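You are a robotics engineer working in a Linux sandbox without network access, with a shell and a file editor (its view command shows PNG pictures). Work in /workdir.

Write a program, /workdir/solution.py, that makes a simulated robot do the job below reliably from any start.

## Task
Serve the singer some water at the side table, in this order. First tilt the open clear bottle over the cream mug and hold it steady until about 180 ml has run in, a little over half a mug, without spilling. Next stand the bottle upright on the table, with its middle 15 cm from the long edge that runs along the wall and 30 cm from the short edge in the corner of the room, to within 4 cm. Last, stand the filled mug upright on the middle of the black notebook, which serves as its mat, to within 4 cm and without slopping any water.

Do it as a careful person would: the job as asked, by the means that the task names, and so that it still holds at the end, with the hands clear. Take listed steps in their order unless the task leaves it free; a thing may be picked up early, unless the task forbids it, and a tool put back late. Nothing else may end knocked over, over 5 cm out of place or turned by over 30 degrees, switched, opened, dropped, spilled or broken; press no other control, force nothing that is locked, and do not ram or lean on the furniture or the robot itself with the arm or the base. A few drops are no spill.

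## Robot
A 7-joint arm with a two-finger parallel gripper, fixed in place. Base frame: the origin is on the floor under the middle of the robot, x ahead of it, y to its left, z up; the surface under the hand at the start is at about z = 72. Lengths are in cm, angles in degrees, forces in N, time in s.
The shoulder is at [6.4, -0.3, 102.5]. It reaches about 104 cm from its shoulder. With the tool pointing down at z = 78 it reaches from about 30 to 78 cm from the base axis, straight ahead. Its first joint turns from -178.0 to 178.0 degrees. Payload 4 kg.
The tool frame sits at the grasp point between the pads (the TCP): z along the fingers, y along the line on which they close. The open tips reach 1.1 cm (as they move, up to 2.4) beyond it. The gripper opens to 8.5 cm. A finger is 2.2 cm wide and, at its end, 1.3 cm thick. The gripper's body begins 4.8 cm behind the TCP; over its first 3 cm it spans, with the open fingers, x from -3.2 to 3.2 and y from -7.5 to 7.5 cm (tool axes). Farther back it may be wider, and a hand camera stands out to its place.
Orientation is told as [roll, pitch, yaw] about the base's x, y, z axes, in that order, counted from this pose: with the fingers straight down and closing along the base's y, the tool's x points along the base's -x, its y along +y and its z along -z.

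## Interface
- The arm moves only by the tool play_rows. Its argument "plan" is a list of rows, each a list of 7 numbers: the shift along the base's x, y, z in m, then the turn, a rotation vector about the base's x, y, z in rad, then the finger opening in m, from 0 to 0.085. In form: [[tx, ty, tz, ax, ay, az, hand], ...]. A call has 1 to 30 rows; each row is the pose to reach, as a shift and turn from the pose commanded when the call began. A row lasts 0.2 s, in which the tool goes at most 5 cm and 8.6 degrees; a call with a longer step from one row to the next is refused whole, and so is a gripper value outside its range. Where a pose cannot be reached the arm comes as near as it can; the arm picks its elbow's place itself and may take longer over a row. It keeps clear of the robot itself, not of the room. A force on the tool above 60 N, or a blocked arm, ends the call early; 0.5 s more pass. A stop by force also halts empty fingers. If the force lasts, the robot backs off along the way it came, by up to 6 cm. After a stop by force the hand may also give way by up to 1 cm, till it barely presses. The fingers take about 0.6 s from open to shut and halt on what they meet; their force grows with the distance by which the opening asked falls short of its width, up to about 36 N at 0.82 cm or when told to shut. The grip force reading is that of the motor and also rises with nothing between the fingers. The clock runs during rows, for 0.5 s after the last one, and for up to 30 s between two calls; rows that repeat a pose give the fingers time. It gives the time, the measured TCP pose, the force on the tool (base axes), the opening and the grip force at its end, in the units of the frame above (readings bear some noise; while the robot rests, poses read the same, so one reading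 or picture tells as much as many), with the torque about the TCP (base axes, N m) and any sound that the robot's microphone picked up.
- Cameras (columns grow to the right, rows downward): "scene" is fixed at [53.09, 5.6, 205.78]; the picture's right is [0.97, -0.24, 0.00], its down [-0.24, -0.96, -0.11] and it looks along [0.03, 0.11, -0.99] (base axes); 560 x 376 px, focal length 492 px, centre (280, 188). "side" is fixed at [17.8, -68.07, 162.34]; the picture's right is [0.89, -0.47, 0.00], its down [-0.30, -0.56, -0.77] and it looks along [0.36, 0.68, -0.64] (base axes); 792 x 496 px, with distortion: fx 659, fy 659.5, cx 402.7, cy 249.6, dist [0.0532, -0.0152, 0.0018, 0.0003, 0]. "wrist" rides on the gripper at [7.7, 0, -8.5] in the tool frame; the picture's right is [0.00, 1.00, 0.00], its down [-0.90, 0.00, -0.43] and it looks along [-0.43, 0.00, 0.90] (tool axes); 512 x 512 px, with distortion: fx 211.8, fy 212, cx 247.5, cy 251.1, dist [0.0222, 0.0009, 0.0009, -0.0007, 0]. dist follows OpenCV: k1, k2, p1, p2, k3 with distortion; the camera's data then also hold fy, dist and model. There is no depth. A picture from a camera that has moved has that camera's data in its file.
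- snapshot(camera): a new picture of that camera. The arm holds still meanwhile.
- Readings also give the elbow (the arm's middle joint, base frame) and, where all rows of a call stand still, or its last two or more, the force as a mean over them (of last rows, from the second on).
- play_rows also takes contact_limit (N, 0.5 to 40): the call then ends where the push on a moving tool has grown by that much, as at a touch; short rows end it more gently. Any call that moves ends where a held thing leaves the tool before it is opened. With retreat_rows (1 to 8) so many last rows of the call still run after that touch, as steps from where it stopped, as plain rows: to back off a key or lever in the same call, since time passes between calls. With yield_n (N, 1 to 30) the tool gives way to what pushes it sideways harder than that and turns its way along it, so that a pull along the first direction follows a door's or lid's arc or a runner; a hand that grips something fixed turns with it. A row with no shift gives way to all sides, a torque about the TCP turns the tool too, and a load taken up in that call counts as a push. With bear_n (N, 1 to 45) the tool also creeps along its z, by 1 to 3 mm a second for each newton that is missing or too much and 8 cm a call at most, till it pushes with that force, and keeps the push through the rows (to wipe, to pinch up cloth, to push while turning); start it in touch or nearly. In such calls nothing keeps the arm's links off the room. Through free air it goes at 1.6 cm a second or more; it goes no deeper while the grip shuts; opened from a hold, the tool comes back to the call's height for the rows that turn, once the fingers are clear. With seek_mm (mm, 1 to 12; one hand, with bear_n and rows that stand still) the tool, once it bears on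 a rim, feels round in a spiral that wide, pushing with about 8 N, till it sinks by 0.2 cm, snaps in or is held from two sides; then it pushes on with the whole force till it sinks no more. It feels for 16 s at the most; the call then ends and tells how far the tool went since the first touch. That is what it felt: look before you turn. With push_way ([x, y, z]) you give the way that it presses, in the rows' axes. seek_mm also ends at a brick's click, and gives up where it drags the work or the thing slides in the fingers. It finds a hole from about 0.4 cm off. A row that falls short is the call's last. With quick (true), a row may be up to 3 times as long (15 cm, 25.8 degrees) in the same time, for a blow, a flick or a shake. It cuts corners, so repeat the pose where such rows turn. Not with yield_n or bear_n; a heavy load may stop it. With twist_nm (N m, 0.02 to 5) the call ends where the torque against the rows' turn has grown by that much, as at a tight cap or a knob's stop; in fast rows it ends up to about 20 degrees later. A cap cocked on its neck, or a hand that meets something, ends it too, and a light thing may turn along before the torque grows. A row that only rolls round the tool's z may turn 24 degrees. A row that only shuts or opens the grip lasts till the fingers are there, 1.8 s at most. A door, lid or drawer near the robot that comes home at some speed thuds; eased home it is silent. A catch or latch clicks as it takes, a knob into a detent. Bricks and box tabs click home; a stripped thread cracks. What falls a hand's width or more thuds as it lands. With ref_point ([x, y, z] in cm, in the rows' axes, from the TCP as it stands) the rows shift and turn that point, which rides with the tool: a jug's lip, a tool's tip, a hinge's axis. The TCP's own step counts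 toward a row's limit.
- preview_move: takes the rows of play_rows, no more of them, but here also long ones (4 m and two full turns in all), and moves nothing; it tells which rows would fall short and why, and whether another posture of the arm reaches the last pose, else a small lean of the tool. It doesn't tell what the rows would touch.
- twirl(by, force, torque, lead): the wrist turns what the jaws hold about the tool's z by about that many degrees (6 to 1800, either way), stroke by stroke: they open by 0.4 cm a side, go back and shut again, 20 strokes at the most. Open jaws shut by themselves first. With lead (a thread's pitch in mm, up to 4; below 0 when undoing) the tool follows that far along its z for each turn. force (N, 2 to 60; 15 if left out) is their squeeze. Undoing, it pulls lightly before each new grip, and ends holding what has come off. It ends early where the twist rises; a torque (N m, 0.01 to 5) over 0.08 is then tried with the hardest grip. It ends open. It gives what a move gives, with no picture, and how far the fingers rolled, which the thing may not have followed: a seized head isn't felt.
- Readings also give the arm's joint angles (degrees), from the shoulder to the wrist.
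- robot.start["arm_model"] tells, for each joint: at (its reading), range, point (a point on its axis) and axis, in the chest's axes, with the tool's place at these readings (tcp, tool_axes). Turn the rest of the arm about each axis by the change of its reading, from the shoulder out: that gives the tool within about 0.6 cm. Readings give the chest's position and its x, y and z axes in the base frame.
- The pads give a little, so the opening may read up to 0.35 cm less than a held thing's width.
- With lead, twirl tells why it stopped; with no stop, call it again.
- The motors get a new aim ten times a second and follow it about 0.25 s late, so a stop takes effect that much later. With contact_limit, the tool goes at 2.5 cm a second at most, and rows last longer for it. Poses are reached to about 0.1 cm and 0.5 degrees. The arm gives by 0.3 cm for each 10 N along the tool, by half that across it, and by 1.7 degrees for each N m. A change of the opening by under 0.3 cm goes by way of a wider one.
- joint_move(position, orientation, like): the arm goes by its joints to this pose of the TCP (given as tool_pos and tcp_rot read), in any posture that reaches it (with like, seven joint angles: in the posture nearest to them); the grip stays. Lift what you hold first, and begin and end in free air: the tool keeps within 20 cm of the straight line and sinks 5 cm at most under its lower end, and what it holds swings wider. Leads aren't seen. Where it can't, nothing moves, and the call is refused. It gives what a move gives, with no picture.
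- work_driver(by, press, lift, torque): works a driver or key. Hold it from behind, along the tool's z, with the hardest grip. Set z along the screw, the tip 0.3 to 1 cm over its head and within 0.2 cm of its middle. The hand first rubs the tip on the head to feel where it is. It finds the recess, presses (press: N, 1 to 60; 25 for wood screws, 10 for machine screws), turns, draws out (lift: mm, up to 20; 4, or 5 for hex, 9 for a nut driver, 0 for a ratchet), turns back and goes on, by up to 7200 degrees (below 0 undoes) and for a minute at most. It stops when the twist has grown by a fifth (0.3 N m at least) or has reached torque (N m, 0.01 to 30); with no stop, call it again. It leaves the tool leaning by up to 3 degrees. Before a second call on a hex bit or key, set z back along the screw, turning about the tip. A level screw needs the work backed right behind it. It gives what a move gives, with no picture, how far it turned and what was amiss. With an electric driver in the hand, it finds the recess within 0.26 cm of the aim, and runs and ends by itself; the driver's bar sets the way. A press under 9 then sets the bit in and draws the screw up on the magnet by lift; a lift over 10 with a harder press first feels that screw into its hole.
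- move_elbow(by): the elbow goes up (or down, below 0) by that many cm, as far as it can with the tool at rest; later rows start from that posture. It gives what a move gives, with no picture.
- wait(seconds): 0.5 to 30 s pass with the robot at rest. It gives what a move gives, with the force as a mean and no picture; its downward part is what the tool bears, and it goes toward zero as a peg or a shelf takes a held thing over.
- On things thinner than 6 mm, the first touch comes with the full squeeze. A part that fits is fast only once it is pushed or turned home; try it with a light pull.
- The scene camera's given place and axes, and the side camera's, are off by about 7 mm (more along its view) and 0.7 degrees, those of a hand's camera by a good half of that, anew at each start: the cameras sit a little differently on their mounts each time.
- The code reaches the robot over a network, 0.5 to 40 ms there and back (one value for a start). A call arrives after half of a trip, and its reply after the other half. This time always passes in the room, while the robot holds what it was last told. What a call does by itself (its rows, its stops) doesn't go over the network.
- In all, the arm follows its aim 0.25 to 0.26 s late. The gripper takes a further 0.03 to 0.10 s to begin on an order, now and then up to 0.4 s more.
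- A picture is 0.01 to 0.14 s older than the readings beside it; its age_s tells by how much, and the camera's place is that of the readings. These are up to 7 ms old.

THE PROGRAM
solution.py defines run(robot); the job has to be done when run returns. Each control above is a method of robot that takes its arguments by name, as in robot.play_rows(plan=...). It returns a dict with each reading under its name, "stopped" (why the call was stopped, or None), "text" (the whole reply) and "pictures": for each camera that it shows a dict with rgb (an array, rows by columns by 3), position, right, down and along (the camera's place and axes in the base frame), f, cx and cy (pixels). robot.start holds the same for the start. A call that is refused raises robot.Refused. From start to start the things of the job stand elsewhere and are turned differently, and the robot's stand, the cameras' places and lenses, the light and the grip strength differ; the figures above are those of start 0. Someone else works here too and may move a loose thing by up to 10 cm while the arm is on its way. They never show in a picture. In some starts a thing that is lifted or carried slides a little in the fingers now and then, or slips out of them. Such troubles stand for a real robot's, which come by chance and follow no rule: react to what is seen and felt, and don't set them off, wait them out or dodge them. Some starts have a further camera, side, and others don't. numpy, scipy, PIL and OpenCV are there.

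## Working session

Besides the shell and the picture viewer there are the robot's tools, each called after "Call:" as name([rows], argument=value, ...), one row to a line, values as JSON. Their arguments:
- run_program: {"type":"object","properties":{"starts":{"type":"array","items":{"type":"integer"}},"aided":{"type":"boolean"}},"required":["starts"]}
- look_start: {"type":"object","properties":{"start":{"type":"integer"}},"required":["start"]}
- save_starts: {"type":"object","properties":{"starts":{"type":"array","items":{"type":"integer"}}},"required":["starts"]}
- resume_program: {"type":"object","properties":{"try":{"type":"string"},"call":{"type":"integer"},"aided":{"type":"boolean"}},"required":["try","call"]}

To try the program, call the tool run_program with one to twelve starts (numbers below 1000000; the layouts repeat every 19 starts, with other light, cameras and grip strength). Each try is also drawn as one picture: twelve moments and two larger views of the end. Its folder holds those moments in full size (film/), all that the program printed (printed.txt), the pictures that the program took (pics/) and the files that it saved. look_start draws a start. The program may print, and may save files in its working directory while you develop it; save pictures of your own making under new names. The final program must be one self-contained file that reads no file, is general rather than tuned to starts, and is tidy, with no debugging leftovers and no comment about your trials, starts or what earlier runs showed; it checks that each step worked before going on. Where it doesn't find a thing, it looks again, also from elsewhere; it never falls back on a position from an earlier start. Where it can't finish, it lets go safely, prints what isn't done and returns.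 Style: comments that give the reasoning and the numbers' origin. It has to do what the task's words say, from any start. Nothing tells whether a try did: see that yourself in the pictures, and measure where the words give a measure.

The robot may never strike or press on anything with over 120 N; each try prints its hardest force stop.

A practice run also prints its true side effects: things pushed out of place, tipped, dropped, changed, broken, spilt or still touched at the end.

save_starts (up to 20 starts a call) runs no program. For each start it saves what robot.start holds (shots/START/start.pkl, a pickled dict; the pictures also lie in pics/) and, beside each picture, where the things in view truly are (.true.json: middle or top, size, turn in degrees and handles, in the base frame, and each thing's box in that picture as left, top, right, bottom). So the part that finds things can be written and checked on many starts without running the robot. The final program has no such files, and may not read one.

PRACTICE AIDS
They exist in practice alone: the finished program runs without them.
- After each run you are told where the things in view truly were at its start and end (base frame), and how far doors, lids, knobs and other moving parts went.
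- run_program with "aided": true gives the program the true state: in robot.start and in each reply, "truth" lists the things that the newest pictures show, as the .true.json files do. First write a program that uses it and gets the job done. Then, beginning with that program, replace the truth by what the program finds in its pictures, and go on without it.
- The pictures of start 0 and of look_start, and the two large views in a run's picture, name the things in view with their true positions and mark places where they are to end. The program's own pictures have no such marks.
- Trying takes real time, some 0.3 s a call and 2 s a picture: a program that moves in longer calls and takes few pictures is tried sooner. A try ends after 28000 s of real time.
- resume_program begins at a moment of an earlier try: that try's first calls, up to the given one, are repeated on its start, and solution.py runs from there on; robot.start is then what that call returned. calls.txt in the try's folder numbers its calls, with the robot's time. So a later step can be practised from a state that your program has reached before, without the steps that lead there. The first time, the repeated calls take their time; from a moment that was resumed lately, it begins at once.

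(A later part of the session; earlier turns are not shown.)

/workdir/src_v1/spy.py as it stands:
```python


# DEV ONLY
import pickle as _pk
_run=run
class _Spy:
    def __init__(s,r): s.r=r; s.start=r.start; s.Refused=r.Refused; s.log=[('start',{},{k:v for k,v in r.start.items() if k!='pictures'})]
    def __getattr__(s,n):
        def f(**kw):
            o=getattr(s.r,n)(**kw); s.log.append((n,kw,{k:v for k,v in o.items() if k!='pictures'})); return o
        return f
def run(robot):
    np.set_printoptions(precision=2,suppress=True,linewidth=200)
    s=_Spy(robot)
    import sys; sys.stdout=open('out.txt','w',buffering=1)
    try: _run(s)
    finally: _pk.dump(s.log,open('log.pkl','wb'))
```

```bash
cd /workdir && cat src/exec_part.py src/d_eyes.py src/d_job.py src/spy.py
```

```text
# ------------------------------------------------------------------- moving
class Hand:
    """The robot's controls, in terms of poses and paths."""

    def __init__(self, robot):
        self.robot, self.state, self.opening = robot, robot.start, OPEN
        self.load = None      # the name of what is held
        self.grip = None      # the tool in that thing's frame

    @property
    def tool(self):
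        turn = Rotation.from_euler("xyz", self.state["tcp_rot"], degrees=True)
        out = pose(self.state["tool_pos"])
        out[:3, :3] = turn.as_matrix() @ TOOL_DOWN
        return out

    @property
    def foot(self):
        """The pose of what is held."""
        return self.tool @ np.linalg.inv(self.grip)

    @property
    def q(self):
        return np.radians(self.state["joint angles"])

    def play(self, poses, **options):
        """One row per pose.  Rows count from the measured pose, so errors don't add up."""
        now = self.tool
        rows = np.c_[(poses - now)[:, :3, 3] / 100, turn_between(now, poses),
                     np.full(len(poses), self.opening / 100)]
        self.state = self.robot.play_rows(plan=rows.tolist(), **options)
        if self.load and not self.spans(self.load):
            raise Trouble(f"the {self.load} slipped out of the fingers")
        return self.state["stopped"]

    def spans(self, name):
        """Whether the fingers are on this thing's wall.  They press in by about 0.4 cm."""
        return -0.9 < self.state["grip_width"] - 2 * RADII[name] < 0.3

    def glide(self, path, speed=14.0, degrees_a_second=25.0):
        """Follow a path from rest to rest, gently enough for open water."""
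        marks = np.array([path(s).reshape(4, 4) for s in np.linspace(0, 1, 13)])
        length = np.linalg.norm(np.diff(marks[:, :3, 3], axis=0), axis=1).max() * 12
        angle = np.degrees(np.linalg.norm(turn_between(marks[:-1], marks[1:]), axis=1).max()) * 12
        if length < 0.05 and angle < 0.1:
            return
        rows = 5 * max(length / speed, angle / degrees_a_second, np.sqrt(length / 5), 0.6)
        calls = int(np.ceil(rows / 30))
        ease = (1 - np.cos(np.linspace(0, np.pi, int(np.ceil(rows / calls)) + 1)[1:])) / 2
        for call in range(calls):
            poses = np.array([path((call + s) / calls).reshape(4, 4) for s in ease])
            stopped = self.play(poses)
            if stopped or pose_error(self.tool, poses[-1]) > 1.0:
                raise Trouble(f"a move fell short ({stopped or 'out of reach'})")

    def move_to(self, goal):
        self.glide(straight(self.tool, goal.reshape(4, 4)))

    def feel_toward(self, goal, force, step):
        """Go straight in rows of this length.  Tells whether a touch ended the move."""
        path = straight(self.tool, goal)
        rows = max(2, int(np.ceil(pose_error(self.tool, goal) / step)))
        for part in np.array_split(np.linspace(0, 1, rows + 1)[1:], int(np.ceil(rows / 30))):
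            if self.play(np.array([path(s) for s in part]), contact_limit=force):
                return True
        if pose_error(self.tool, goal) > 1.0:
            raise Trouble("a move fell short (out of reach)")
        return False

    def take_posture(self, arm, q):
        goal = arm.forward(q[None])[0][0]
        angles = Rotation.from_matrix(goal[:3, :3] @ TOOL_DOWN).as_euler("xyz", degrees=True)
        self.state = self.robot.joint_move(position=goal[:3, 3].tolist(),
                                           orientation=angles.tolist(),
                                           like=np.degrees(q).tolist())
        if self.state["stopped"]:
            raise Trouble(f"a move fell short ({self.state['stopped']})")

    def shut(self):
        self.opening = 0.0
        self.play(np.array([self.tool] * 3))

    def open(self):
        self.load, self.opening = None, OPEN
        self.play(np.array([self.tool] * 3))

    def weight(self, seconds):
        """The downward force on the tool, as a mean over this time.  Its noise is about
        0.13 N in a mean over 1 s, and falls with the root of the time."""
        self.state = self.robot.wait(seconds=seconds)
        if self.load and not self.spans(self.load):
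            raise Trouble(f"the {self.load} slipped out of the fingers")
        return -self.state["mean force"][2]




class Eyes:
    """Knows where the table and the things on it are, and keeps that up to date."""

    def __init__(self, robot, arm, hand):
        self.robot, self.arm, self.hand = robot, arm, hand
        self.cameras = list(robot.start["pictures"])
        self.shift = np.zeros(3)      # of the hand camera on its mount
        self.corrections = {}         # of the fixed cameras
        self.table, self.things = None, {}

    def view(self, camera, picture=None):
        picture = picture or self.robot.snapshot(camera=camera)["pictures"][camera]
        view, hand = View(camera, picture), self.hand
        view.tool = hand.tool
        view.move(self.correction(view))
        cover_robot(view, self.arm, hand.q, hand.state["grip_width"])
        if hand.load:
            view.cover(hull_points(hand.load, hand.foot), margin=2)
        return view

    def correction(self, view):
        if view.camera == "wrist":
            return pose(view.tool[:3, :3] @ self.shift)
        return self.corrections.get(view.camera, np.eye(4))

    def calibrate_hand_camera(self, views):
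        """From views that were taken before any correction; they are corrected too."""
        self.shift = camera_shift(views, views[-1].tool)
        for view in views:
            view.move(self.correction(view))

    def calibrate_fixed_camera(self, view):
        """Bring a fixed camera into line with what the hand camera has found."""
        def cues_at(gap):
            places = {**self.things, "table": Place(self.table.corner, self.table.yaw)}
            return [cue for name, (xy, yaw) in places.items()
                    for cue in CUES[name](view, xy[None], np.array([yaw or 0.0]), gap)]

        middle = upright(self.table.xy((TABLE_LENGTH / 2, TABLE_DEPTH / 2)), TABLE_Z, 0)
        freedoms = np.diag([1, 1, 0.7, 0.007, 0.007, 0.012])
        motion = best_motion(view, cues_at, middle, freedoms, (2, 1.4, 1, 0.7, 0.5, 0.3, 0.2, 0.1))[0]
        self.corrections[view.camera] = np.linalg.inv(motion) @ self.correction(view)

    def hull(self, name):
        xy, yaw = self.things[name]
        return hull_points(name, upright(xy, standing_height(xy, self.things["book"]), yaw or 0.0))

    def track(self, name, views):
        """Confirm a thing's place, or find where it has been moved to.  Gives False where
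        these views don't show it, and raises Trouble where they show that it is gone."""
        others = [other for other in self.things if other not in (name, "book")]
        views = [view.without(*map(self.hull, others)) for view in views]
        old = self.things[name]
        if name != "book":
            # The cues are laid out for things on the bare table.
            for view in views:
                view.move(pose((0, 0, TABLE_Z - standing_height(old.xy, self.things["book"]))))
        found = sight(name, views, old, (0.5, 0.25, 0.12))
        if found.belief < 0.45:
            # It may have been moved by up to 10 cm.
            steps = np.arange(-12, 12.1, 2 if name == "book" else 1)
            xy = old.xy + grid(steps, steps)
            xy = xy[(self.table.outside(xy) < 0) & (np.linalg.norm(xy - old.xy, axis=1) < 12.5)]
            elsewhere = search(name, views, xy, 2)[0]
            if elsewhere.belief > max(0.38, found.belief + 0.15):
                found = elsewhere
        DBG(name, found, old)
        if found.belief < 0.25:
            if found.seen > 0.9 and found.belief < 0.15 and name in ("bottle", "mug", "book"):
                raise Trouble(f"the {name} is not where it was")
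            return False
        (xy, yaw), step = found.place, found.place.xy - old.xy
        moved = np.linalg.norm(step) > 2
        if len(views) == 1 and not moved:
            # One slanting view tells the distance poorly, so little is taken from it.
            ray = lifted(xy, TABLE_Z + 8) - views[0].position
            level = ray[:2] / np.linalg.norm(ray)
            xy = xy - level * (step @ level)
        if name == "mug":
            yaw, clearness = handle_yaw(views, xy)
            if old.yaw is not None and not moved and clearness < 0.6:
                yaw = old.yaw
        self.things[name] = Place(xy, yaw)
        return True

    def update(self, *needed, cameras=None):
        """Look at all things again.  Tells whether the needed ones were seen."""
        views = [self.view(camera) for camera in cameras or self.cameras]
        seen = {name: self.track(name, views) for name in list(self.things)}
        return all(seen[name] for name in needed)

    def check_grip(self, standing=False):
        """Measure how the held thing sits in the fingers, and correct the hand's grip.
        While it is still standing its height is known, which sets the camera's right."""
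        hand, name = self.hand, self.hand.load
        view = self.view("wrist")
        view.covered[:] = 0
        foot = hand.foot
        (forward, _, up), score = held_offset(name, view, foot)
        DBG("grip", forward, up, score)
        if score < 0.35 or standing and abs(up) > 1:
            raise Trouble(f"the {name} does not sit right in the fingers")
        if standing:
            self.shift = self.shift - hand.tool[:3, :3].T @ (0, 0, up)
            change = pose((forward, 0, 0))
        elif name == "mug":
            change = pose((forward, 0, up))
        else:
            # The bottle's neck is far from the pads; it goes sideways by a turn about them.
            pads = pose(hand.grip[:3, 3])
            lever = RING_BAND[1] + up - pads[2, 3]
            change = pads @ pose(turn=(0, forward / lever, 0)) @ np.linalg.inv(pads) @ pose((0, 0, up))
        hand.grip = np.linalg.inv(change) @ hand.grip
        DBG("held", hand.grip[:3, 3], np.degrees(np.arcsin(-hand.grip[2, 2])))


# ------------------------------------------------------------------ the job
ML_WEIGHT = 0.00981
# Near level, each degree of tilt lets 0.23 N of water out of this bottle, and at
# 97.4 degrees that line comes to no weight at all.  Both were weighed in the hand.
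WEIGHT_A_DEGREE, EMPTY_DEGREES = 0.23, 97.4
# Places over the table to look at: two that cover it, then others if something is missing.
SURVEY = [[(30, 18), (85, 18)], [(55, 30), (15, 30)], [(100, 35), (60, 12)]]


class Job:
    def __init__(self, robot):
        self.robot, self.arm, self.hand = robot, Arm(robot.start), Hand(robot)
        self.eyes = Eyes(robot, self.arm, self.hand)
        self.full_weight, self.poured = None, 0.0

    @property
    def room(self):
        return Room(self.arm, self.eyes.table, dict(self.eyes.things))

    def goal(self, name, room):
        xy = room.table.xy(SPOT) if name == "bottle" else room.things["book"].xy
        return room.with_finger_room(xy)

    # ---- getting about with an empty hand
    def go(self, q):
        way, cost = self.room.route(self.hand.q, q)
        DBG("go", len(way), cost)
        if cost > UNSAFE / 2:
            raise Trouble("no safe way was found for the arm")
        for q in way:
            self.hand.take_posture(self.arm, q)

    def survey(self):
        """Find the table and everything on it, from high above with the hand camera."""
        eyes, hand = self.eyes, self.hand
        first = eyes.table is None
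        views = [eyes.view(camera, self.robot.start["pictures"][camera] if first else None)
                 for camera in (eyes.cameras if first else ["wrist"])]
        if first:
            eyes.table = find_table(views)
        eyes.things, views = {}, [view for view in views if view.camera == "wrist"]
        for targets in SURVEY:
            for xy in sorted(eyes.table.xy(targets), key=lambda xy: np.linalg.norm(xy - hand.tool[:2, 3])):
                self.go(plan_view(self.room, xy, 50, hand.q, heading(-eyes.table.axes[1])))
                views.append(eyes.view("wrist"))
            if not eyes.shift.any():
                eyes.calibrate_hand_camera(views)
                eyes.table = find_table(views, eyes.table)
            found = find_things(views[-4:], eyes.table)
            DBG("survey", found)
            missing = [name for name in found if found[name].belief < 0.38]
            if not missing:
                break
        if {"bottle", "mug", "book"} & set(missing):
            raise Trouble("not found standing on the table: " + ", ".join(missing))
        eyes.things = {name: found[name].place for name in found if found[name].belief > 0.3}
        eyes.track("mug", views[-4:])
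        if first:
            for camera in set(eyes.cameras) - {"wrist"}:
                eyes.calibrate_fixed_camera(eyes.view(camera))

    # ---- picking up
    def pick_up(self, name, plan_the_rest):
        """Grasp a thing in a way that suits the steps to come, and lift it clear."""
        hand, eyes = self.hand, self.eyes
        for _ in range(5):
            room = self.room
            cleared = room.changed(**{name: None})
            plan = plan_the_rest(cleared, plan_grasp(room, name, hand.q), self.goal(name, cleared))
            choice = {key: value[0] for key, value in plan.choices.items()}
            DBG("plan", name, plan.cost, {k: v for k, v in choice.items() if np.ndim(v) == 0})
            self.go(choice["q_above"])
            if self.approach(name, choice["yaw"], choice["grip"], room):
                break
        else:
            raise Trouble(f"the {name} keeps being moved")
        hand.shut()
        if not hand.spans(name):
            raise Trouble(f"the fingers missed the {name}")
        foot = upright(eyes.things[name].xy, self.room.level(name), choice["yaw"])
        place = eyes.things.pop(name)
        hand.load, hand.grip = name, np.linalg.inv(foot) @ hand.tool
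        self.handle = (place.yaw or 0.0) - choice["yaw"]
        eyes.check_grip(standing=True)
        hand.move_to(shifted(hand.tool, (0, 0, 3)))
        if hand.weight(2) < 0.6:
            raise Trouble(f"the {name} did not come up")

    def approach(self, name, yaw, grip, planned):
        """Go in by stages, with a look before each.  If something has been moved since
        the plan was made, back out and give False."""
        hand, eyes = self.hand, self.eyes
        for stage in range(3):
            # At the entry, much of the thing is out of the picture or behind the fingers.
            if not eyes.update(name, cameras=["wrist"] if stage else None) and stage < 2:
                raise Trouble(f"the {name} cannot be seen")
            room = self.room
            if room.differs_from(planned):
                self.withdraw()
                return False
            grasp = upright(room.things[name].xy, room.level(name), yaw) @ grip
            _, near, entry = way_in(name, grasp)
            if stage == 0:
                hand.move_to(near)
            elif hand.feel_toward(entry if stage == 1 else grasp, force=4, step=0.45):
                raise Trouble(f"the hand touched something on its way to the {name}")
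        return True

    def withdraw(self):
        """Draw the open hand back from whatever is between the fingers, and up."""
        hand = self.hand
        above, near, entry = way_in("mug", hand.tool)
        if hand.tool[2, 3] < TABLE_Z + MUG_H + 3.5:
            hand.move_to(entry)
            hand.move_to(near)
        if hand.tool[2, 3] < above[2, 3] - 1:
            hand.move_to(shifted(hand.tool, (0, 0, above[2, 3] - hand.tool[2, 3])))

    # ---- carrying
    def held_plans(self):
        choices = dict(foot=self.hand.foot, grip=self.hand.grip, handle=np.array(self.handle))
        return Plans(self.hand.q[None], np.zeros(1), {k: v[None] for k, v in choices.items()})

    def bring(self, needed, plan_in):
        """Carry the held thing as plan_in(room) says, until a look on arrival shows the
        room still to be as planned.  Gives the plan's choices."""
        hand, eyes = self.hand, self.eyes
        eyes.check_grip()
        eyes.update()
        for _ in range(5):
            room = self.room
            plan, end = plan_in(room)
            DBG("carry", plan.cost, {k: v for k, v in plan.choices.items() if np.ndim(v) == 1})
            for leg in carry(hand.load, plan, end[:2], end[2]):
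                hand.glide(leg.path)
            eyes.check_grip()
            if not eyes.update(*needed):
                raise Trouble(f"the {needed[0]} cannot be seen")
            if not self.room.differs_from(room):
                return {key: value[0] for key, value in plan.choices.items()}
        raise Trouble("things keep being moved")

    def lower_and_let_go(self, xy):
        """Lower the held thing upright till it touches, and only then open the fingers."""
        hand, eyes, name = self.hand, self.eyes, self.hand.load
        level, yaw = standing_height(xy, eyes.things["book"]), heading(hand.foot[:2, 0])
        hand.move_to(upright(xy, hand.foot[2, 3], yaw) @ hand.grip)
        # Rows of 0.12 cm: the stop comes 0.25 s late, which then presses with under 10 N.
        touched = hand.feel_toward(upright(xy, level - 2, yaw) @ hand.grip, force=2.5, step=0.12)
        DBG("touch", touched, hand.foot[2, 3] - level, hand.state["force"])
        if not touched:
            raise Trouble(f"the {name} met nothing to stand on")
        eyes.things[name] = Place(hand.foot[:2, 3], yaw + self.handle if name == "mug" else None)
        hand.open()
        self.withdraw()

    def stand(self, name):
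        """Stand the bottle or the mug on its goal, and see that it stays there."""
        def plan_in(room):
            xy = self.goal(name, room)
            plan = plan_set_down(room, name, self.held_plans(), xy)
            return plan, lifted(xy, plan.choices["height"][0].clip(max=TABLE_Z + 3.5))

        if self.hand.load != name:
            self.pick_up(name, lambda room, plans, xy: plan_set_down(room, name, plans, xy))
        self.bring(["book"] if name == "mug" else [], plan_in)
        self.lower_and_let_go(self.goal(name, self.room))
        if not self.eyes.update(name) or self.miss(name) > 3.0:
            raise Trouble(f"the {name} does not stand on its place")

    def miss(self, name):
        things = self.eyes.things
        goal = self.eyes.table.xy(SPOT) if name == "bottle" else things["book"].xy
        return np.linalg.norm(things[name].xy - goal)

    # ---- pouring
    def pour(self):
        def plan_in(room):
            plan = plan_bottle(room, self.held_plans(), self.goal("bottle", room))
            return plan, plan.choices["beside"][0, :3, 3]

        hand, eyes = self.hand, self.eyes
        if hand.load != "bottle":
            self.pick_up("bottle", plan_bottle)
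        choice = self.bring(["mug"], plan_in)
        self.tilt, self.aim = 0.0, (choice["end_yaw"], choice["side"])
        try:
            self.meter_out()
        finally:
            if hand.spans("bottle"):
                self.tilt_to(0)

    def tilt_to(self, degrees, degrees_a_second=25.0):
        """Tilt the bottle about its lip, which stays over the mug."""
        hand = self.hand
        path = tilt_path(self.eyes.things["mug"].xy, *self.aim, hand.grip,
                         np.radians(self.tilt), np.radians(degrees))
        if pose_error(hand.tool, path(0)) > 0.4:
            hand.move_to(path(0))
        hand.glide(path, degrees_a_second=degrees_a_second)
        self.tilt = degrees

    def meter_out(self):
        """Pour by weight.  The bottle is weighed before and after at the same tilt, well
        short of pouring; in between it is tilted on in ever smaller steps."""
        hand, eyes = self.hand, self.eyes
        resting = EMPTY_DEGREES - hand.weight(2) / WEIGHT_A_DEGREE - 14
        self.tilt_to(resting)
        weight = hand.weight(12)
        self.full_weight = self.full_weight or weight
        wanted = self.full_weight - POUR_ML * ML_WEIGHT
        for _ in range(3):
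            self.poured = (self.full_weight - weight) / ML_WEIGHT
            DBG("poured", self.poured, weight)
            if self.poured > POUR_ML - 12:
                return
            room = self.room
            eyes.check_grip()
            eyes.update()
            if self.room.differs_from(room):
                raise Trouble("something was moved just before the pouring")
            self.tilt_to(EMPTY_DEGREES - weight / WEIGHT_A_DEGREE - 2, 8)
            while True:
                weight = hand.weight(2 if weight - wanted > 0.9 else 5)
                DBG("tilt", self.tilt, weight)
                if weight - wanted < 0.09 or self.tilt > np.degrees(LAST_TILT):
                    break
                self.tilt_to(self.tilt + np.clip(0.45 * (weight - wanted) / WEIGHT_A_DEGREE, 0.3, 2))
            self.tilt_to(resting)
            weight = hand.weight(12)
        raise Trouble("too little water came out")

    # ---- when a step has gone wrong
    def let_go_safely(self):
        """Stand whatever is still held on the nearest free place, and clear the hand."""
        hand = self.hand
        if hand.load and hand.spans(hand.load):
            room, here = self.room, hand.foot[:2, 3]
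            xy = here + grid(np.arange(-20, 21.0, 2), np.arange(-20, 21.0, 2))
            gap = column_gap(lifted(xy[:, None], TABLE_Z), RADII[hand.load], room.posts())
            edge = np.abs(beyond_book(xy, room.things["book"]))
            xy = xy[(gap > 4) & (edge > 4.5) & (room.table.outside(xy) < -5)]
            for spot in xy[np.argsort(np.linalg.norm(xy - here, axis=1))][:40:4]:
                try:
                    plan = plan_set_down(room, hand.load, self.held_plans(), spot)
                except Trouble:
                    continue
                for leg in carry(hand.load, plan, spot, TABLE_Z + 3):
                    hand.glide(leg.path)
                here = spot
                break
            self.lower_and_let_go(here)
        else:
            hand.open()
            self.withdraw()


def run(robot):
    job = Job(robot)
    steps = [("find the things", job.survey),
             (f"pour {POUR_ML:.0f} ml into the mug", job.pour),
             ("stand the bottle on its spot", lambda: job.stand("bottle")),
             ("stand the mug on the notebook", lambda: job.stand("mug"))]
    setbacks = 0
    while steps:
        try:
            steps[0][1]()
            steps.pop(0)
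        except (Trouble, robot.Refused) as trouble:
            print(f"While trying to {steps[0][0]}: {trouble}")
            setbacks += 1
            try:
                job.let_go_safely()
            except (Trouble, robot.Refused) as more:
                print(f"While letting go: {more}")
                break
            if setbacks > 5:
                break
            if steps[0][1] != job.survey:
                steps.insert(0, ("find the things again", job.survey))
    if steps:
        print("Not done: " + "; ".join(text for text, _ in steps))
    else:
        print(f"Done: {job.poured:.0f} ml poured, the bottle {job.miss('bottle'):.1f} cm "
              f"and the mug {job.miss('mug'):.1f} cm from their places")


# DEV ONLY
import pickle as _pk, sys as _sys, time as _time
_run=run
_spy=[None]; _T={}
def _fmt(x):
    if isinstance(x,Sighting): return f"{_fmt(x.place)}b{x.belief:.2f}/{x.seen:.1f}"
    if isinstance(x,Place): return f"({x.xy[0]:.1f},{x.xy[1]:.1f}"+(f",{np.degrees(x.yaw):.0f})" if x.yaw is not None else ")")
    if isinstance(x,dict): return ' '.join(f"{k}={_fmt(v)}" for k,v in x.items())
    if isinstance(x,(float,np.floating)): return f"{x:.2f}"
    return str(x)
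def DBG(*a):
    s=_spy[0]
    print(f"[{len(s.log)-1 if s else 0} t{s.clock if s else 0:.0f}]",*map(_fmt,a))
class _Spy:
    def __init__(s,r): s.r=r; s.clock=0; s.start=r.start; s.Refused=r.Refused; s.log=[('start',{},{k:v for k,v in r.start.items() if k!='pictures'})]
    def __getattr__(s,n):
        def f(**kw):
            t=_time.time(); o=getattr(s.r,n)(**kw); _T[n]=_T.get(n,0)+_time.time()-t; s.log.append((n,kw,{k:v for k,v in o.items() if k!='pictures'})); s.clock=o.get('clock',s.clock)
            if o.get('stopped'): DBG('STOP',n,o['stopped'])
            return o
        return f
def run(robot):
    np.set_printoptions(precision=2,suppress=True,linewidth=200)
    s=_spy[0]=_Spy(robot); real=_sys.stdout
    _sys.stdout=open('out.txt','w',buffering=1); t=_time.time()
    try: _run(s)
    except Exception:
        import traceback; print(traceback.format_exc())
    finally:
        _pk.dump(s.log,open('log.pkl','wb')); _sys.stdout=real
        print('\n'.join(l.rstrip() for l in open('out.txt') if l[0]!='['),f'({_time.time()-t:.0f}s real, cpu {_time.process_time():.0f})',{k:round(v) for k,v in _T.items()})
```

```bash
cd /workdir && cat src/c_vision.py
```

```text
# ------------------------------------------------------------------- seeing
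# Things are found by trying places for them.  Each thing has cues: pairs of points, of
# which the first must be paler, lighter or yellower in a picture than the second, such as
# just inside and just outside its outline.  Differences are indifferent to a camera's
# brightness and colour cast.  "Pale" is log(blue / red): the orange wood lies about 1 below
# all that is white, grey or black, and shadows hardly change it.
Cue = namedtuple("Cue", "shade more less full weight")   # full: the difference that scores 1


class View:
    """One picture, with its camera and the shades that the cues are read from."""

    def __init__(self, camera, picture):
        self.camera = camera
        self.position = np.array(picture["position"], float)
        self.axes = np.array([picture["right"], picture["down"], picture["along"]], float)
        self.focal = np.array([picture["f"], picture.get("fy", picture["f"])])
        self.centre = np.array([picture["cx"], picture["cy"]])
        self.dist = picture.get("dist", np.zeros(5))
        smooth = cv2.GaussianBlur(np.asarray(picture["rgb"], np.float32), (0, 0), 0.7)
        red, green, blue = np.moveaxis(np.log(smooth + 8), -1, 0)
        # The wooden table and floor fill over a tenth of any picture, which gives the wood's
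        # shade.  Cream lies 0.7 over it.  The greyer walls are cut off to count as no paler.
        pale = np.minimum(blue - red, np.percentile(blue - red, 8) + 0.75)
        # Wood and grey both have log(red / green) near 0.31 log(red / blue); yellow has less.
        self.shades = {"pale": pale, "light": green, "cream": pale + 0.6 * green,
                       "yellow": 0.31 * (red - blue) - (red - green)}
        self.covered = np.zeros(red.shape, np.uint8)

    def project(self, points):
        """Pixels of these points; far outside the picture for points out of sight."""
        local = (points - self.position) @ self.axes.T
        x, y = np.moveaxis(local[..., :2] / np.maximum(local[..., 2:], 0.5), -1, 0)
        k1, k2, p1, p2, k3 = self.dist
        # The lens model only holds as far out as the picture's corners.
        r2 = np.minimum(x * x + y * y, 3.0)
        gain = 1 + r2 * (k1 + r2 * (k2 + r2 * k3))
        bent = np.stack([x * gain + 2 * p1 * x * y + p2 * (r2 + 2 * x * x),
                         y * gain + 2 * p2 * x * y + p1 * (r2 + 2 * y * y)], -1)
        return np.where(local[..., 2:] > 0.5, bent * self.focal + self.centre, -1e4)

    def move(self, motion):
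        """Correct the camera's place by a rigid motion."""
        self.position = apply(motion, self.position[None])[0]
        self.axes = self.axes @ motion[:3, :3].T

    def cover(self, points, margin=0):
        """Ignore the part of the picture within the hull of these points."""
        points = points[(points - self.position) @ self.axes[2] > 1]
        if len(points) > 2:
            hull = cv2.convexHull(np.clip(self.project(points), -5e3, 5e3).round().astype(np.int32))
            cv2.fillConvexPoly(self.covered, hull, 1)
            if margin:
                cv2.polylines(self.covered, [hull], True, 1, 2 * margin)

    def cover_balls(self, centres, radii):
        for centre, radius in zip(centres, radii):
            toward = (centre - self.position) / np.linalg.norm(centre - self.position)
            across = np.linalg.svd(toward[None])[2][1:]
            self.cover(centre + radius * unit(ROUND) @ across)

    def without(self, *hulls):
        """A copy in which these hulls are ignored as well."""
        other = copy(self)
        other.covered = self.covered.copy()
        for points in hulls:
            other.cover(points, margin=1)
        return other

    def read(self, shade, points):
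        """The shade at points (places by points by 3); NaN where it cannot be seen."""
        image = np.where(self.covered, np.float32("nan"), self.shades[shade])
        pixels = self.project(points).astype(np.float32)
        return cv2.remap(image, pixels, None, cv2.INTER_LINEAR, borderValue=np.nan)

    def match(self, cues):
        """For each place, how well the cues are met (1 at most), and what share is seen."""
        score = seen = 0.0
        for cue in cues:
            step = self.read(cue.shade, cue.more) - self.read(cue.shade, cue.less)
            score += cue.weight * np.nan_to_num(np.tanh(step / cue.full)).mean(1)
            seen += cue.weight * np.isfinite(step).mean(1)
        return score, seen


ROUND = np.radians(np.arange(7.5, 360, 15))


def circle(xy, radius, height, angles=ROUND):
    """For each place, points round an upright axis, at a height over the table."""
    return lifted(xy[:, None] + np.asarray(radius)[..., None] * unit(angles), TABLE_Z + height)


def outline(view, xy, radius, low, high, grow):
    """Points on the outline of an upright cylinder, grown by so much."""
    toward = view.position[:2] - xy
    # The side that faces the camera is bounded by the foot, the far side by the top.
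    tangent = np.arccos(np.minimum(1, radius / (np.linalg.norm(toward, axis=1) + 1e-6)))[:, None]
    ends = np.where(np.abs(ROUND - np.pi) < tangent, low - grow, high + grow)
    sides = np.tile(np.linspace(low, high, 7)[1:-1], (len(xy), 2))
    angles = np.hstack([np.tile(ROUND - np.pi, (len(xy), 1)), tangent * np.repeat([1, -1], 5)])
    return circle(xy, radius + grow, np.hstack([ends, sides]), angles + heading(toward)[:, None])


def solid_cue(view, xy, shade, radius, low, high, gap, full, weight):
    return Cue(shade, outline(view, xy, radius, low, high, -gap),
               outline(view, xy, radius, low, high, gap), full, weight)


def ring_cues(view, xy, shade, radius, height, gap, full, weight):
    """A thin ring against what lies on either side of it in the picture."""
    ring = circle(xy, radius, height)
    across = np.cross(lifted(unit(ROUND + np.pi / 2), 0), view.position - ring)
    across *= gap / np.linalg.norm(across, axis=-1, keepdims=True)
    return [Cue(shade, ring, ring + side * across, full, weight / 2) for side in (1, -1)]


MUG_RIM_R = 3.75
LABEL_TOP = 11.4
RING_BAND = (1.45, 19.55, 19.97)   # the yellow ring on the neck: radius, foot and top



def mug_cues(view, xy, yaw, gap):
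    return [solid_cue(view, xy, "cream", MUG_R, 0, MUG_H, gap, 0.45, 0.55),
            *ring_cues(view, xy, "light", MUG_RIM_R, MUG_H, gap + 0.25, 0.3, 0.45)]


def bottle_cues(view, xy, yaw, gap):
    """The clear top hardly shows, but the water, the label and the neck's ring do."""
    return [solid_cue(view, xy, "pale", BOTTLE_R - 0.1, 0, LABEL_TOP, gap, 0.3, 0.6),
            *ring_cues(view, xy, "yellow", RING_BAND[0], np.mean(RING_BAND[1:]), gap + 0.3, 0.1, 0.4)]


def pot_cues(view, xy, yaw, gap):
    """The mesh shows the wood through it, but its floor and its rim are black."""
    return [solid_cue(view, xy, "pale", POT_R - 0.1, 0, 0.6, gap, 0.4, 0.3),
            solid_cue(view, xy, "light", POT_R - 0.1, 0, 0.6, gap, -0.4, 0.3),
            *ring_cues(view, xy, "light", POT_R - 0.15, POT_H - 0.15, gap + 0.25, -0.3, 0.4)]


def cap_cues(view, xy, yaw, gap):
    return [solid_cue(view, xy, "yellow", CAP_R, 0, CAP_H, min(gap, 0.7), 0.2, 1.0)]


def placed(xy, yaw, points):
    """For each place, points that are given in the frame of a thing on the table."""
    return apply(upright(xy, TABLE_Z, yaw), np.asarray(points, float))


def book_cues(view, xy, yaw, gap):
    def border(grow, share=1.0):
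        x, y = np.array(BOOK_SIZE) / 2 * share + grow
        along = np.linspace(-0.85, 0.85, 7)
        return placed(xy, yaw, [p for k in along for p in (
            (x, k * y, 1), (-x, k * y, 1), (k * x, y, 1), (k * x, -y, 1))])
    return [Cue("pale", border(-gap), border(gap), 0.4, 0.5),
            Cue("pale", border(0, 0.6), border(2.0), 0.4, 0.25),
            Cue("light", border(-1.5), border(1.5), -0.3, 0.25)]


HANDLE_LINE = [(4.8, 0, 8.3), (5.6, 0, 8.2), (6.3, 0, 7.7), (6.9, 0, 6.8), (7.2, 0, 5.6),
               (7.0, 0, 4.3), (6.4, 0, 3.3), (5.5, 0, 2.5)]


def handle_cues(view, xy, yaw, gap):
    line = placed(xy, yaw, HANDLE_LINE)
    return [Cue(shade, line, placed(xy, yaw + side, HANDLE_LINE), 0.4, weight)
            for side in (-0.45, 0.45) for shade, weight in (("pale", 0.3), ("light", 0.2))]


def table_cues(view, corner, yaw, gap):
    """The two edges that meet in the corner have the grey walls behind them."""
    def edges(inward):
        return placed(corner, yaw, [(u, -inward, 0) for u in np.linspace(6, 110, 20)]
                      + [(inward, -v, 0) for v in np.linspace(5, 48, 12)])
    return [Cue("pale", edges(-gap), edges(gap), 0.4, 1.0)]


def held_cues(name, feet, gap):
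    """What the hand camera sees of a held thing: the side of the bottle's yellow ring,
    and the far half of the mug's rim."""
    def arc(radius, height, degrees):
        return apply(feet, lifted(radius * unit(np.radians(degrees)), height))

    if name == "mug":
        far = np.arange(-100, 101, 10)
        return [Cue("cream", arc(MUG_R - gap, MUG_H, far), arc(MUG_R + gap, MUG_H, far), 0.45, 0.6),
                Cue("light", arc(MUG_RIM_R, MUG_H, far),
                    arc(MUG_RIM_R - gap - 0.15, MUG_H, far), 0.2, 0.4)]
    (radius, low, high), near, sides = RING_BAND, np.arange(120, 241, 10), [-110, -100, 100, 110]
    middle = (low + high) / 2
    return [Cue("yellow", arc(radius, low + gap, near), arc(radius, low - gap, near), 0.2, 0.3),
            Cue("yellow", arc(radius, high - gap, near), arc(radius, high + gap, near), 0.2, 0.3),
            Cue("yellow", arc(radius - gap, middle, sides), arc(radius + gap, middle, sides), 0.2, 0.4)]


CUES = {"mug": mug_cues, "bottle": bottle_cues, "pot": pot_cues, "cap": cap_cues,
        "book": book_cues, "handle": handle_cues, "table": table_cues}


def support(name, views, xy, yaw, gap):
    """Summed over the views, each place's score and the share of it that is seen."""
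    xy, yaw = np.atleast_2d(xy), np.broadcast_to(0.0 if yaw is None else yaw, len(np.atleast_2d(xy)))
    return np.sum([view.match(CUES[name](view, xy, yaw, gap)) for view in views], 0)


def grid(*axes):
    return np.stack(np.meshgrid(*axes, indexing="ij"), -1).reshape(-1, len(axes))


def refine(name, views, place, gaps=(1.0, 0.5, 0.25, 0.12)):
    """Search ever finer round a place.  Round things have no yaw to search."""
    xy, yaw = place.xy, place.yaw or 0.0
    lever = {"book": 10, "table": 60}.get(name)
    for gap in gaps:
        steps = np.linspace(-1.5, 1.5, 7) * gap
        tries = grid(steps, steps, steps / lever if lever else [0]) + [*xy, yaw]
        *xy, yaw = tries[support(name, views, tries[:, :2], tries[:, 2], max(gap, 0.2))[0].argmax()]
    return Place(np.array(xy), yaw if lever else place.yaw)


def find_table(views, rough=None):
    if rough is None:
        # The robot stands somewhere before the table's free long side, at any heading.
        tries = grid(np.arange(-10, 121, 4.0), np.arange(54, 103, 4.0), np.radians(range(0, 360, 4)))
        corners = -(tries[:, :1] * unit(tries[:, 2]) + tries[:, 1:2] * unit(tries[:, 2] - np.pi / 2))
        score = np.concatenate([support("table", views, corners[part], tries[part, 2], 3.5)[0]
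                                for part in np.array_split(np.arange(len(tries)), 8)])
        rough = Table(corners[score.argmax()], tries[score.argmax(), 2])
    return Table(*refine("table", views, Place(rough.corner, rough.yaw), (3, 2, 1, 0.5, 0.25)))


class Sighting(namedtuple("Sighting", "place score seen")):
    @property
    def belief(self):
        """The mean score, discounted where little is seen.  Real things get 0.4 to 0.7."""
        return self.score / (self.seen + 0.3)


def sight(name, views, place, gaps=(1.0, 0.5, 0.25, 0.12)):
    place = refine(name, views, place, gaps)
    return Sighting(place, *support(name, views, *place, 0.5)[:, 0])


def search(name, views, xy, count):
    """The best few distinct sightings of a thing near any of these places."""
    yaws = np.radians(np.arange(0, 180, 12)) if name == "book" else [None]
    gap = 1.5 if name == "book" else 0.7
    score, seen = np.stack([support(name, views, xy, yaw, gap) for yaw in yaws], 1)
    belief = score / (seen + 0.3)
    which, belief = belief.argmax(0), belief.max(0)
    found = []
    for _ in range(count):
        i = belief.argmax()
        found.append(sight(name, views, Place(xy[i], yaws[which[i]])))
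        belief[np.linalg.norm(xy - xy[i], axis=1) < 4] = -np.inf
    return sorted(found, key=lambda sighting: -sighting.belief)


def find_things(views, table):
    """One sighting of each thing, such that no two are of the same place."""
    def clashes(sightings):
        return sum(np.linalg.norm(a.place.xy - b.place.xy) < max(RADII[m], RADII[n])
                   for (m, a), (n, b) in combinations(zip(RADII, sightings), 2)
                   if {m, n} != {"book", "mug"})

    options = []
    for name in RADII:
        step = 2.0 if name == "book" else 1.0
        uv = grid(np.arange(1, TABLE_LENGTH, step), np.arange(1, TABLE_DEPTH, step))
        options.append(search(name, views, table.xy(uv), 3))
    chosen = max(product(*options), key=lambda pick: sum(s.belief for s in pick) - clashes(pick))
    return dict(zip(RADII, chosen))


def best_motion(view, cues_at, pivot, freedoms, gaps):
    """The small rigid motion that makes cues fit a view.  Each freedom is a shift and a
    turn in the pivot's frame that move the cues by about 1 cm."""
    def poses(motions):
        return pivot @ pose(motions[..., :3], motions[..., 3:]) @ np.linalg.inv(pivot)

    rng, motion = np.random.default_rng(0), np.zeros(6)
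    for gap in gaps:
        tries = motion + gap * rng.normal(size=(300, len(freedoms))) @ freedoms
        moved = poses(tries)
        score = view.match([cue._replace(more=apply(moved, cue.more), less=apply(moved, cue.less))
                            for cue in cues_at(max(gap, 0.25))])[0]
        motion = tries[np.argsort(-score)[:10]].mean(0)
    return poses(motion), score.max()


def held_offset(name, view, foot):
    """How far the held thing's ring or rim lies from where this pose has it, along the
    thing's own axes, and how well it shows there."""
    offset = np.array([0, 0, -0.7])
    for reach, sideways, gap in ((3.3, 0.25, 0.15), (0.9, 0.2, 0.07), (0.4, 0.06, 0.04)):
        steps = np.linspace(-reach, reach, 41)
        tries = offset + grid(steps, np.linspace(-sideways, sideways, 7), steps)
        score = view.match(held_cues(name, foot @ pose(tries), gap))[0]
        offset = tries[score > score.max() - 0.02].mean(0)
    return offset, score.max()


def handle_yaw(views, xy):
    """The heading of the mug's handle, and how clearly it shows."""
    yaws = np.radians(np.arange(0, 360, 3))
    score = support("handle", views, np.tile(xy, (len(yaws), 1)), yaws, 0)[0]
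    score = np.convolve(np.r_[score[-2:], score, score[:2]], np.ones(5) / 5, "valid")
    return yaws[score.argmax()], score.max()


def hull_points(name, foot):
    """Points whose hull is the opaque part of a thing with its foot at this pose."""
    if name == "book":
        x, y = np.array(BOOK_SIZE) / 2
        return apply(foot, grid([-x, x], [-y, y], [0, BOOK_H]))
    radius, height = {"mug": (MUG_R, MUG_H), "bottle": (BOTTLE_R, LABEL_TOP),
                      "pot": (POT_R, POT_H), "cap": (CAP_R, CAP_H)}[name]
    return apply(foot, np.vstack([lifted(radius * unit(ROUND), z) for z in (0, height)]))


def camera_shift(views, tool):
    """How far the hand camera sits from its nominal place, in tool axes.  It is read off
    the open pads, which are dark in every picture while the background changes."""
    view = views[-1].without()
    view.covered[:] = 0
    view.shades = {"light": np.max([v.shades["light"] for v in views], 0)}
    y, tip = OPEN / 2 + 0.07, 1.1

    def edges(grow):
        # The pad is a box 2.2 wide and 0.7 thick.  Its tip and its lower inner edge show.
        half = ([(1.1 + grow, y + k, tip + grow) for k in np.linspace(0.15, 0.55, 5)]
                + [(k, y - grow, tip + grow) for k in np.linspace(-0.8, 0.8, 6)]
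                + [(-1.1 - grow, y - grow, k) for k in np.linspace(-1.8, 0.7, 7)])
        return np.vstack([half, np.multiply(half, (1, -1, 1))])

    shift = np.zeros(3)
    for gap in (0.2, 0.1, 0.05, 0.025, 0.012):
        tries = shift + grid(*[np.linspace(-4, 4, 9) * gap] * 3)
        outside, inside = (apply(tool, edges(side * max(gap, 0.06)) - tries[:, None])
                           for side in (1, -1))
        shift = tries[view.match([Cue("light", outside, inside, 0.7, 1.0)])[0].argmax()]
    return shift


def cover_robot(view, arm, q, opening):
    """Ignore the parts of a picture that the robot itself fills."""
    tool, points, _ = arm.forward(q[None])
    tool = tool[0]
    if view.camera == "wrist":
        y = opening / 2
        for side in (1, -1):
            pad = grid([-1.1, 1.1], [y, y + 1.3], [-2.7, 1.1 + (OPEN - opening) / 4])
            links = np.vstack([grid([-2, 2], [y, 7.5], [-3]), grid([-2, 2], [1, 7.5], [-7])])
            for part in (pad, links):
                view.cover(apply(tool, part * (1, side, 1)), margin=5)
        view.cover(apply(tool, grid([-3.2, 3.2], [-3, 3], [-7, -4.8])), margin=5)
    else:
        balls = np.vstack([HAND, finger_balls(opening)])
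        view.cover_balls(apply(tool, balls[:, :3]), balls[:, 3] + 1)
    centres, radii = arm_balls(points)
    view.cover_balls(centres[0], radii + 1)
    (x0, y0), (x1, y1), top = PLATE
    view.cover(grid([x0, x1], [y0, y1], [top - 6, top]), margin=3)
    for x, y, radius, height in STAND:
        view.cover(grid([x - radius, x + radius], [y - radius, y + radius], [top, min(height, 170)]))
```

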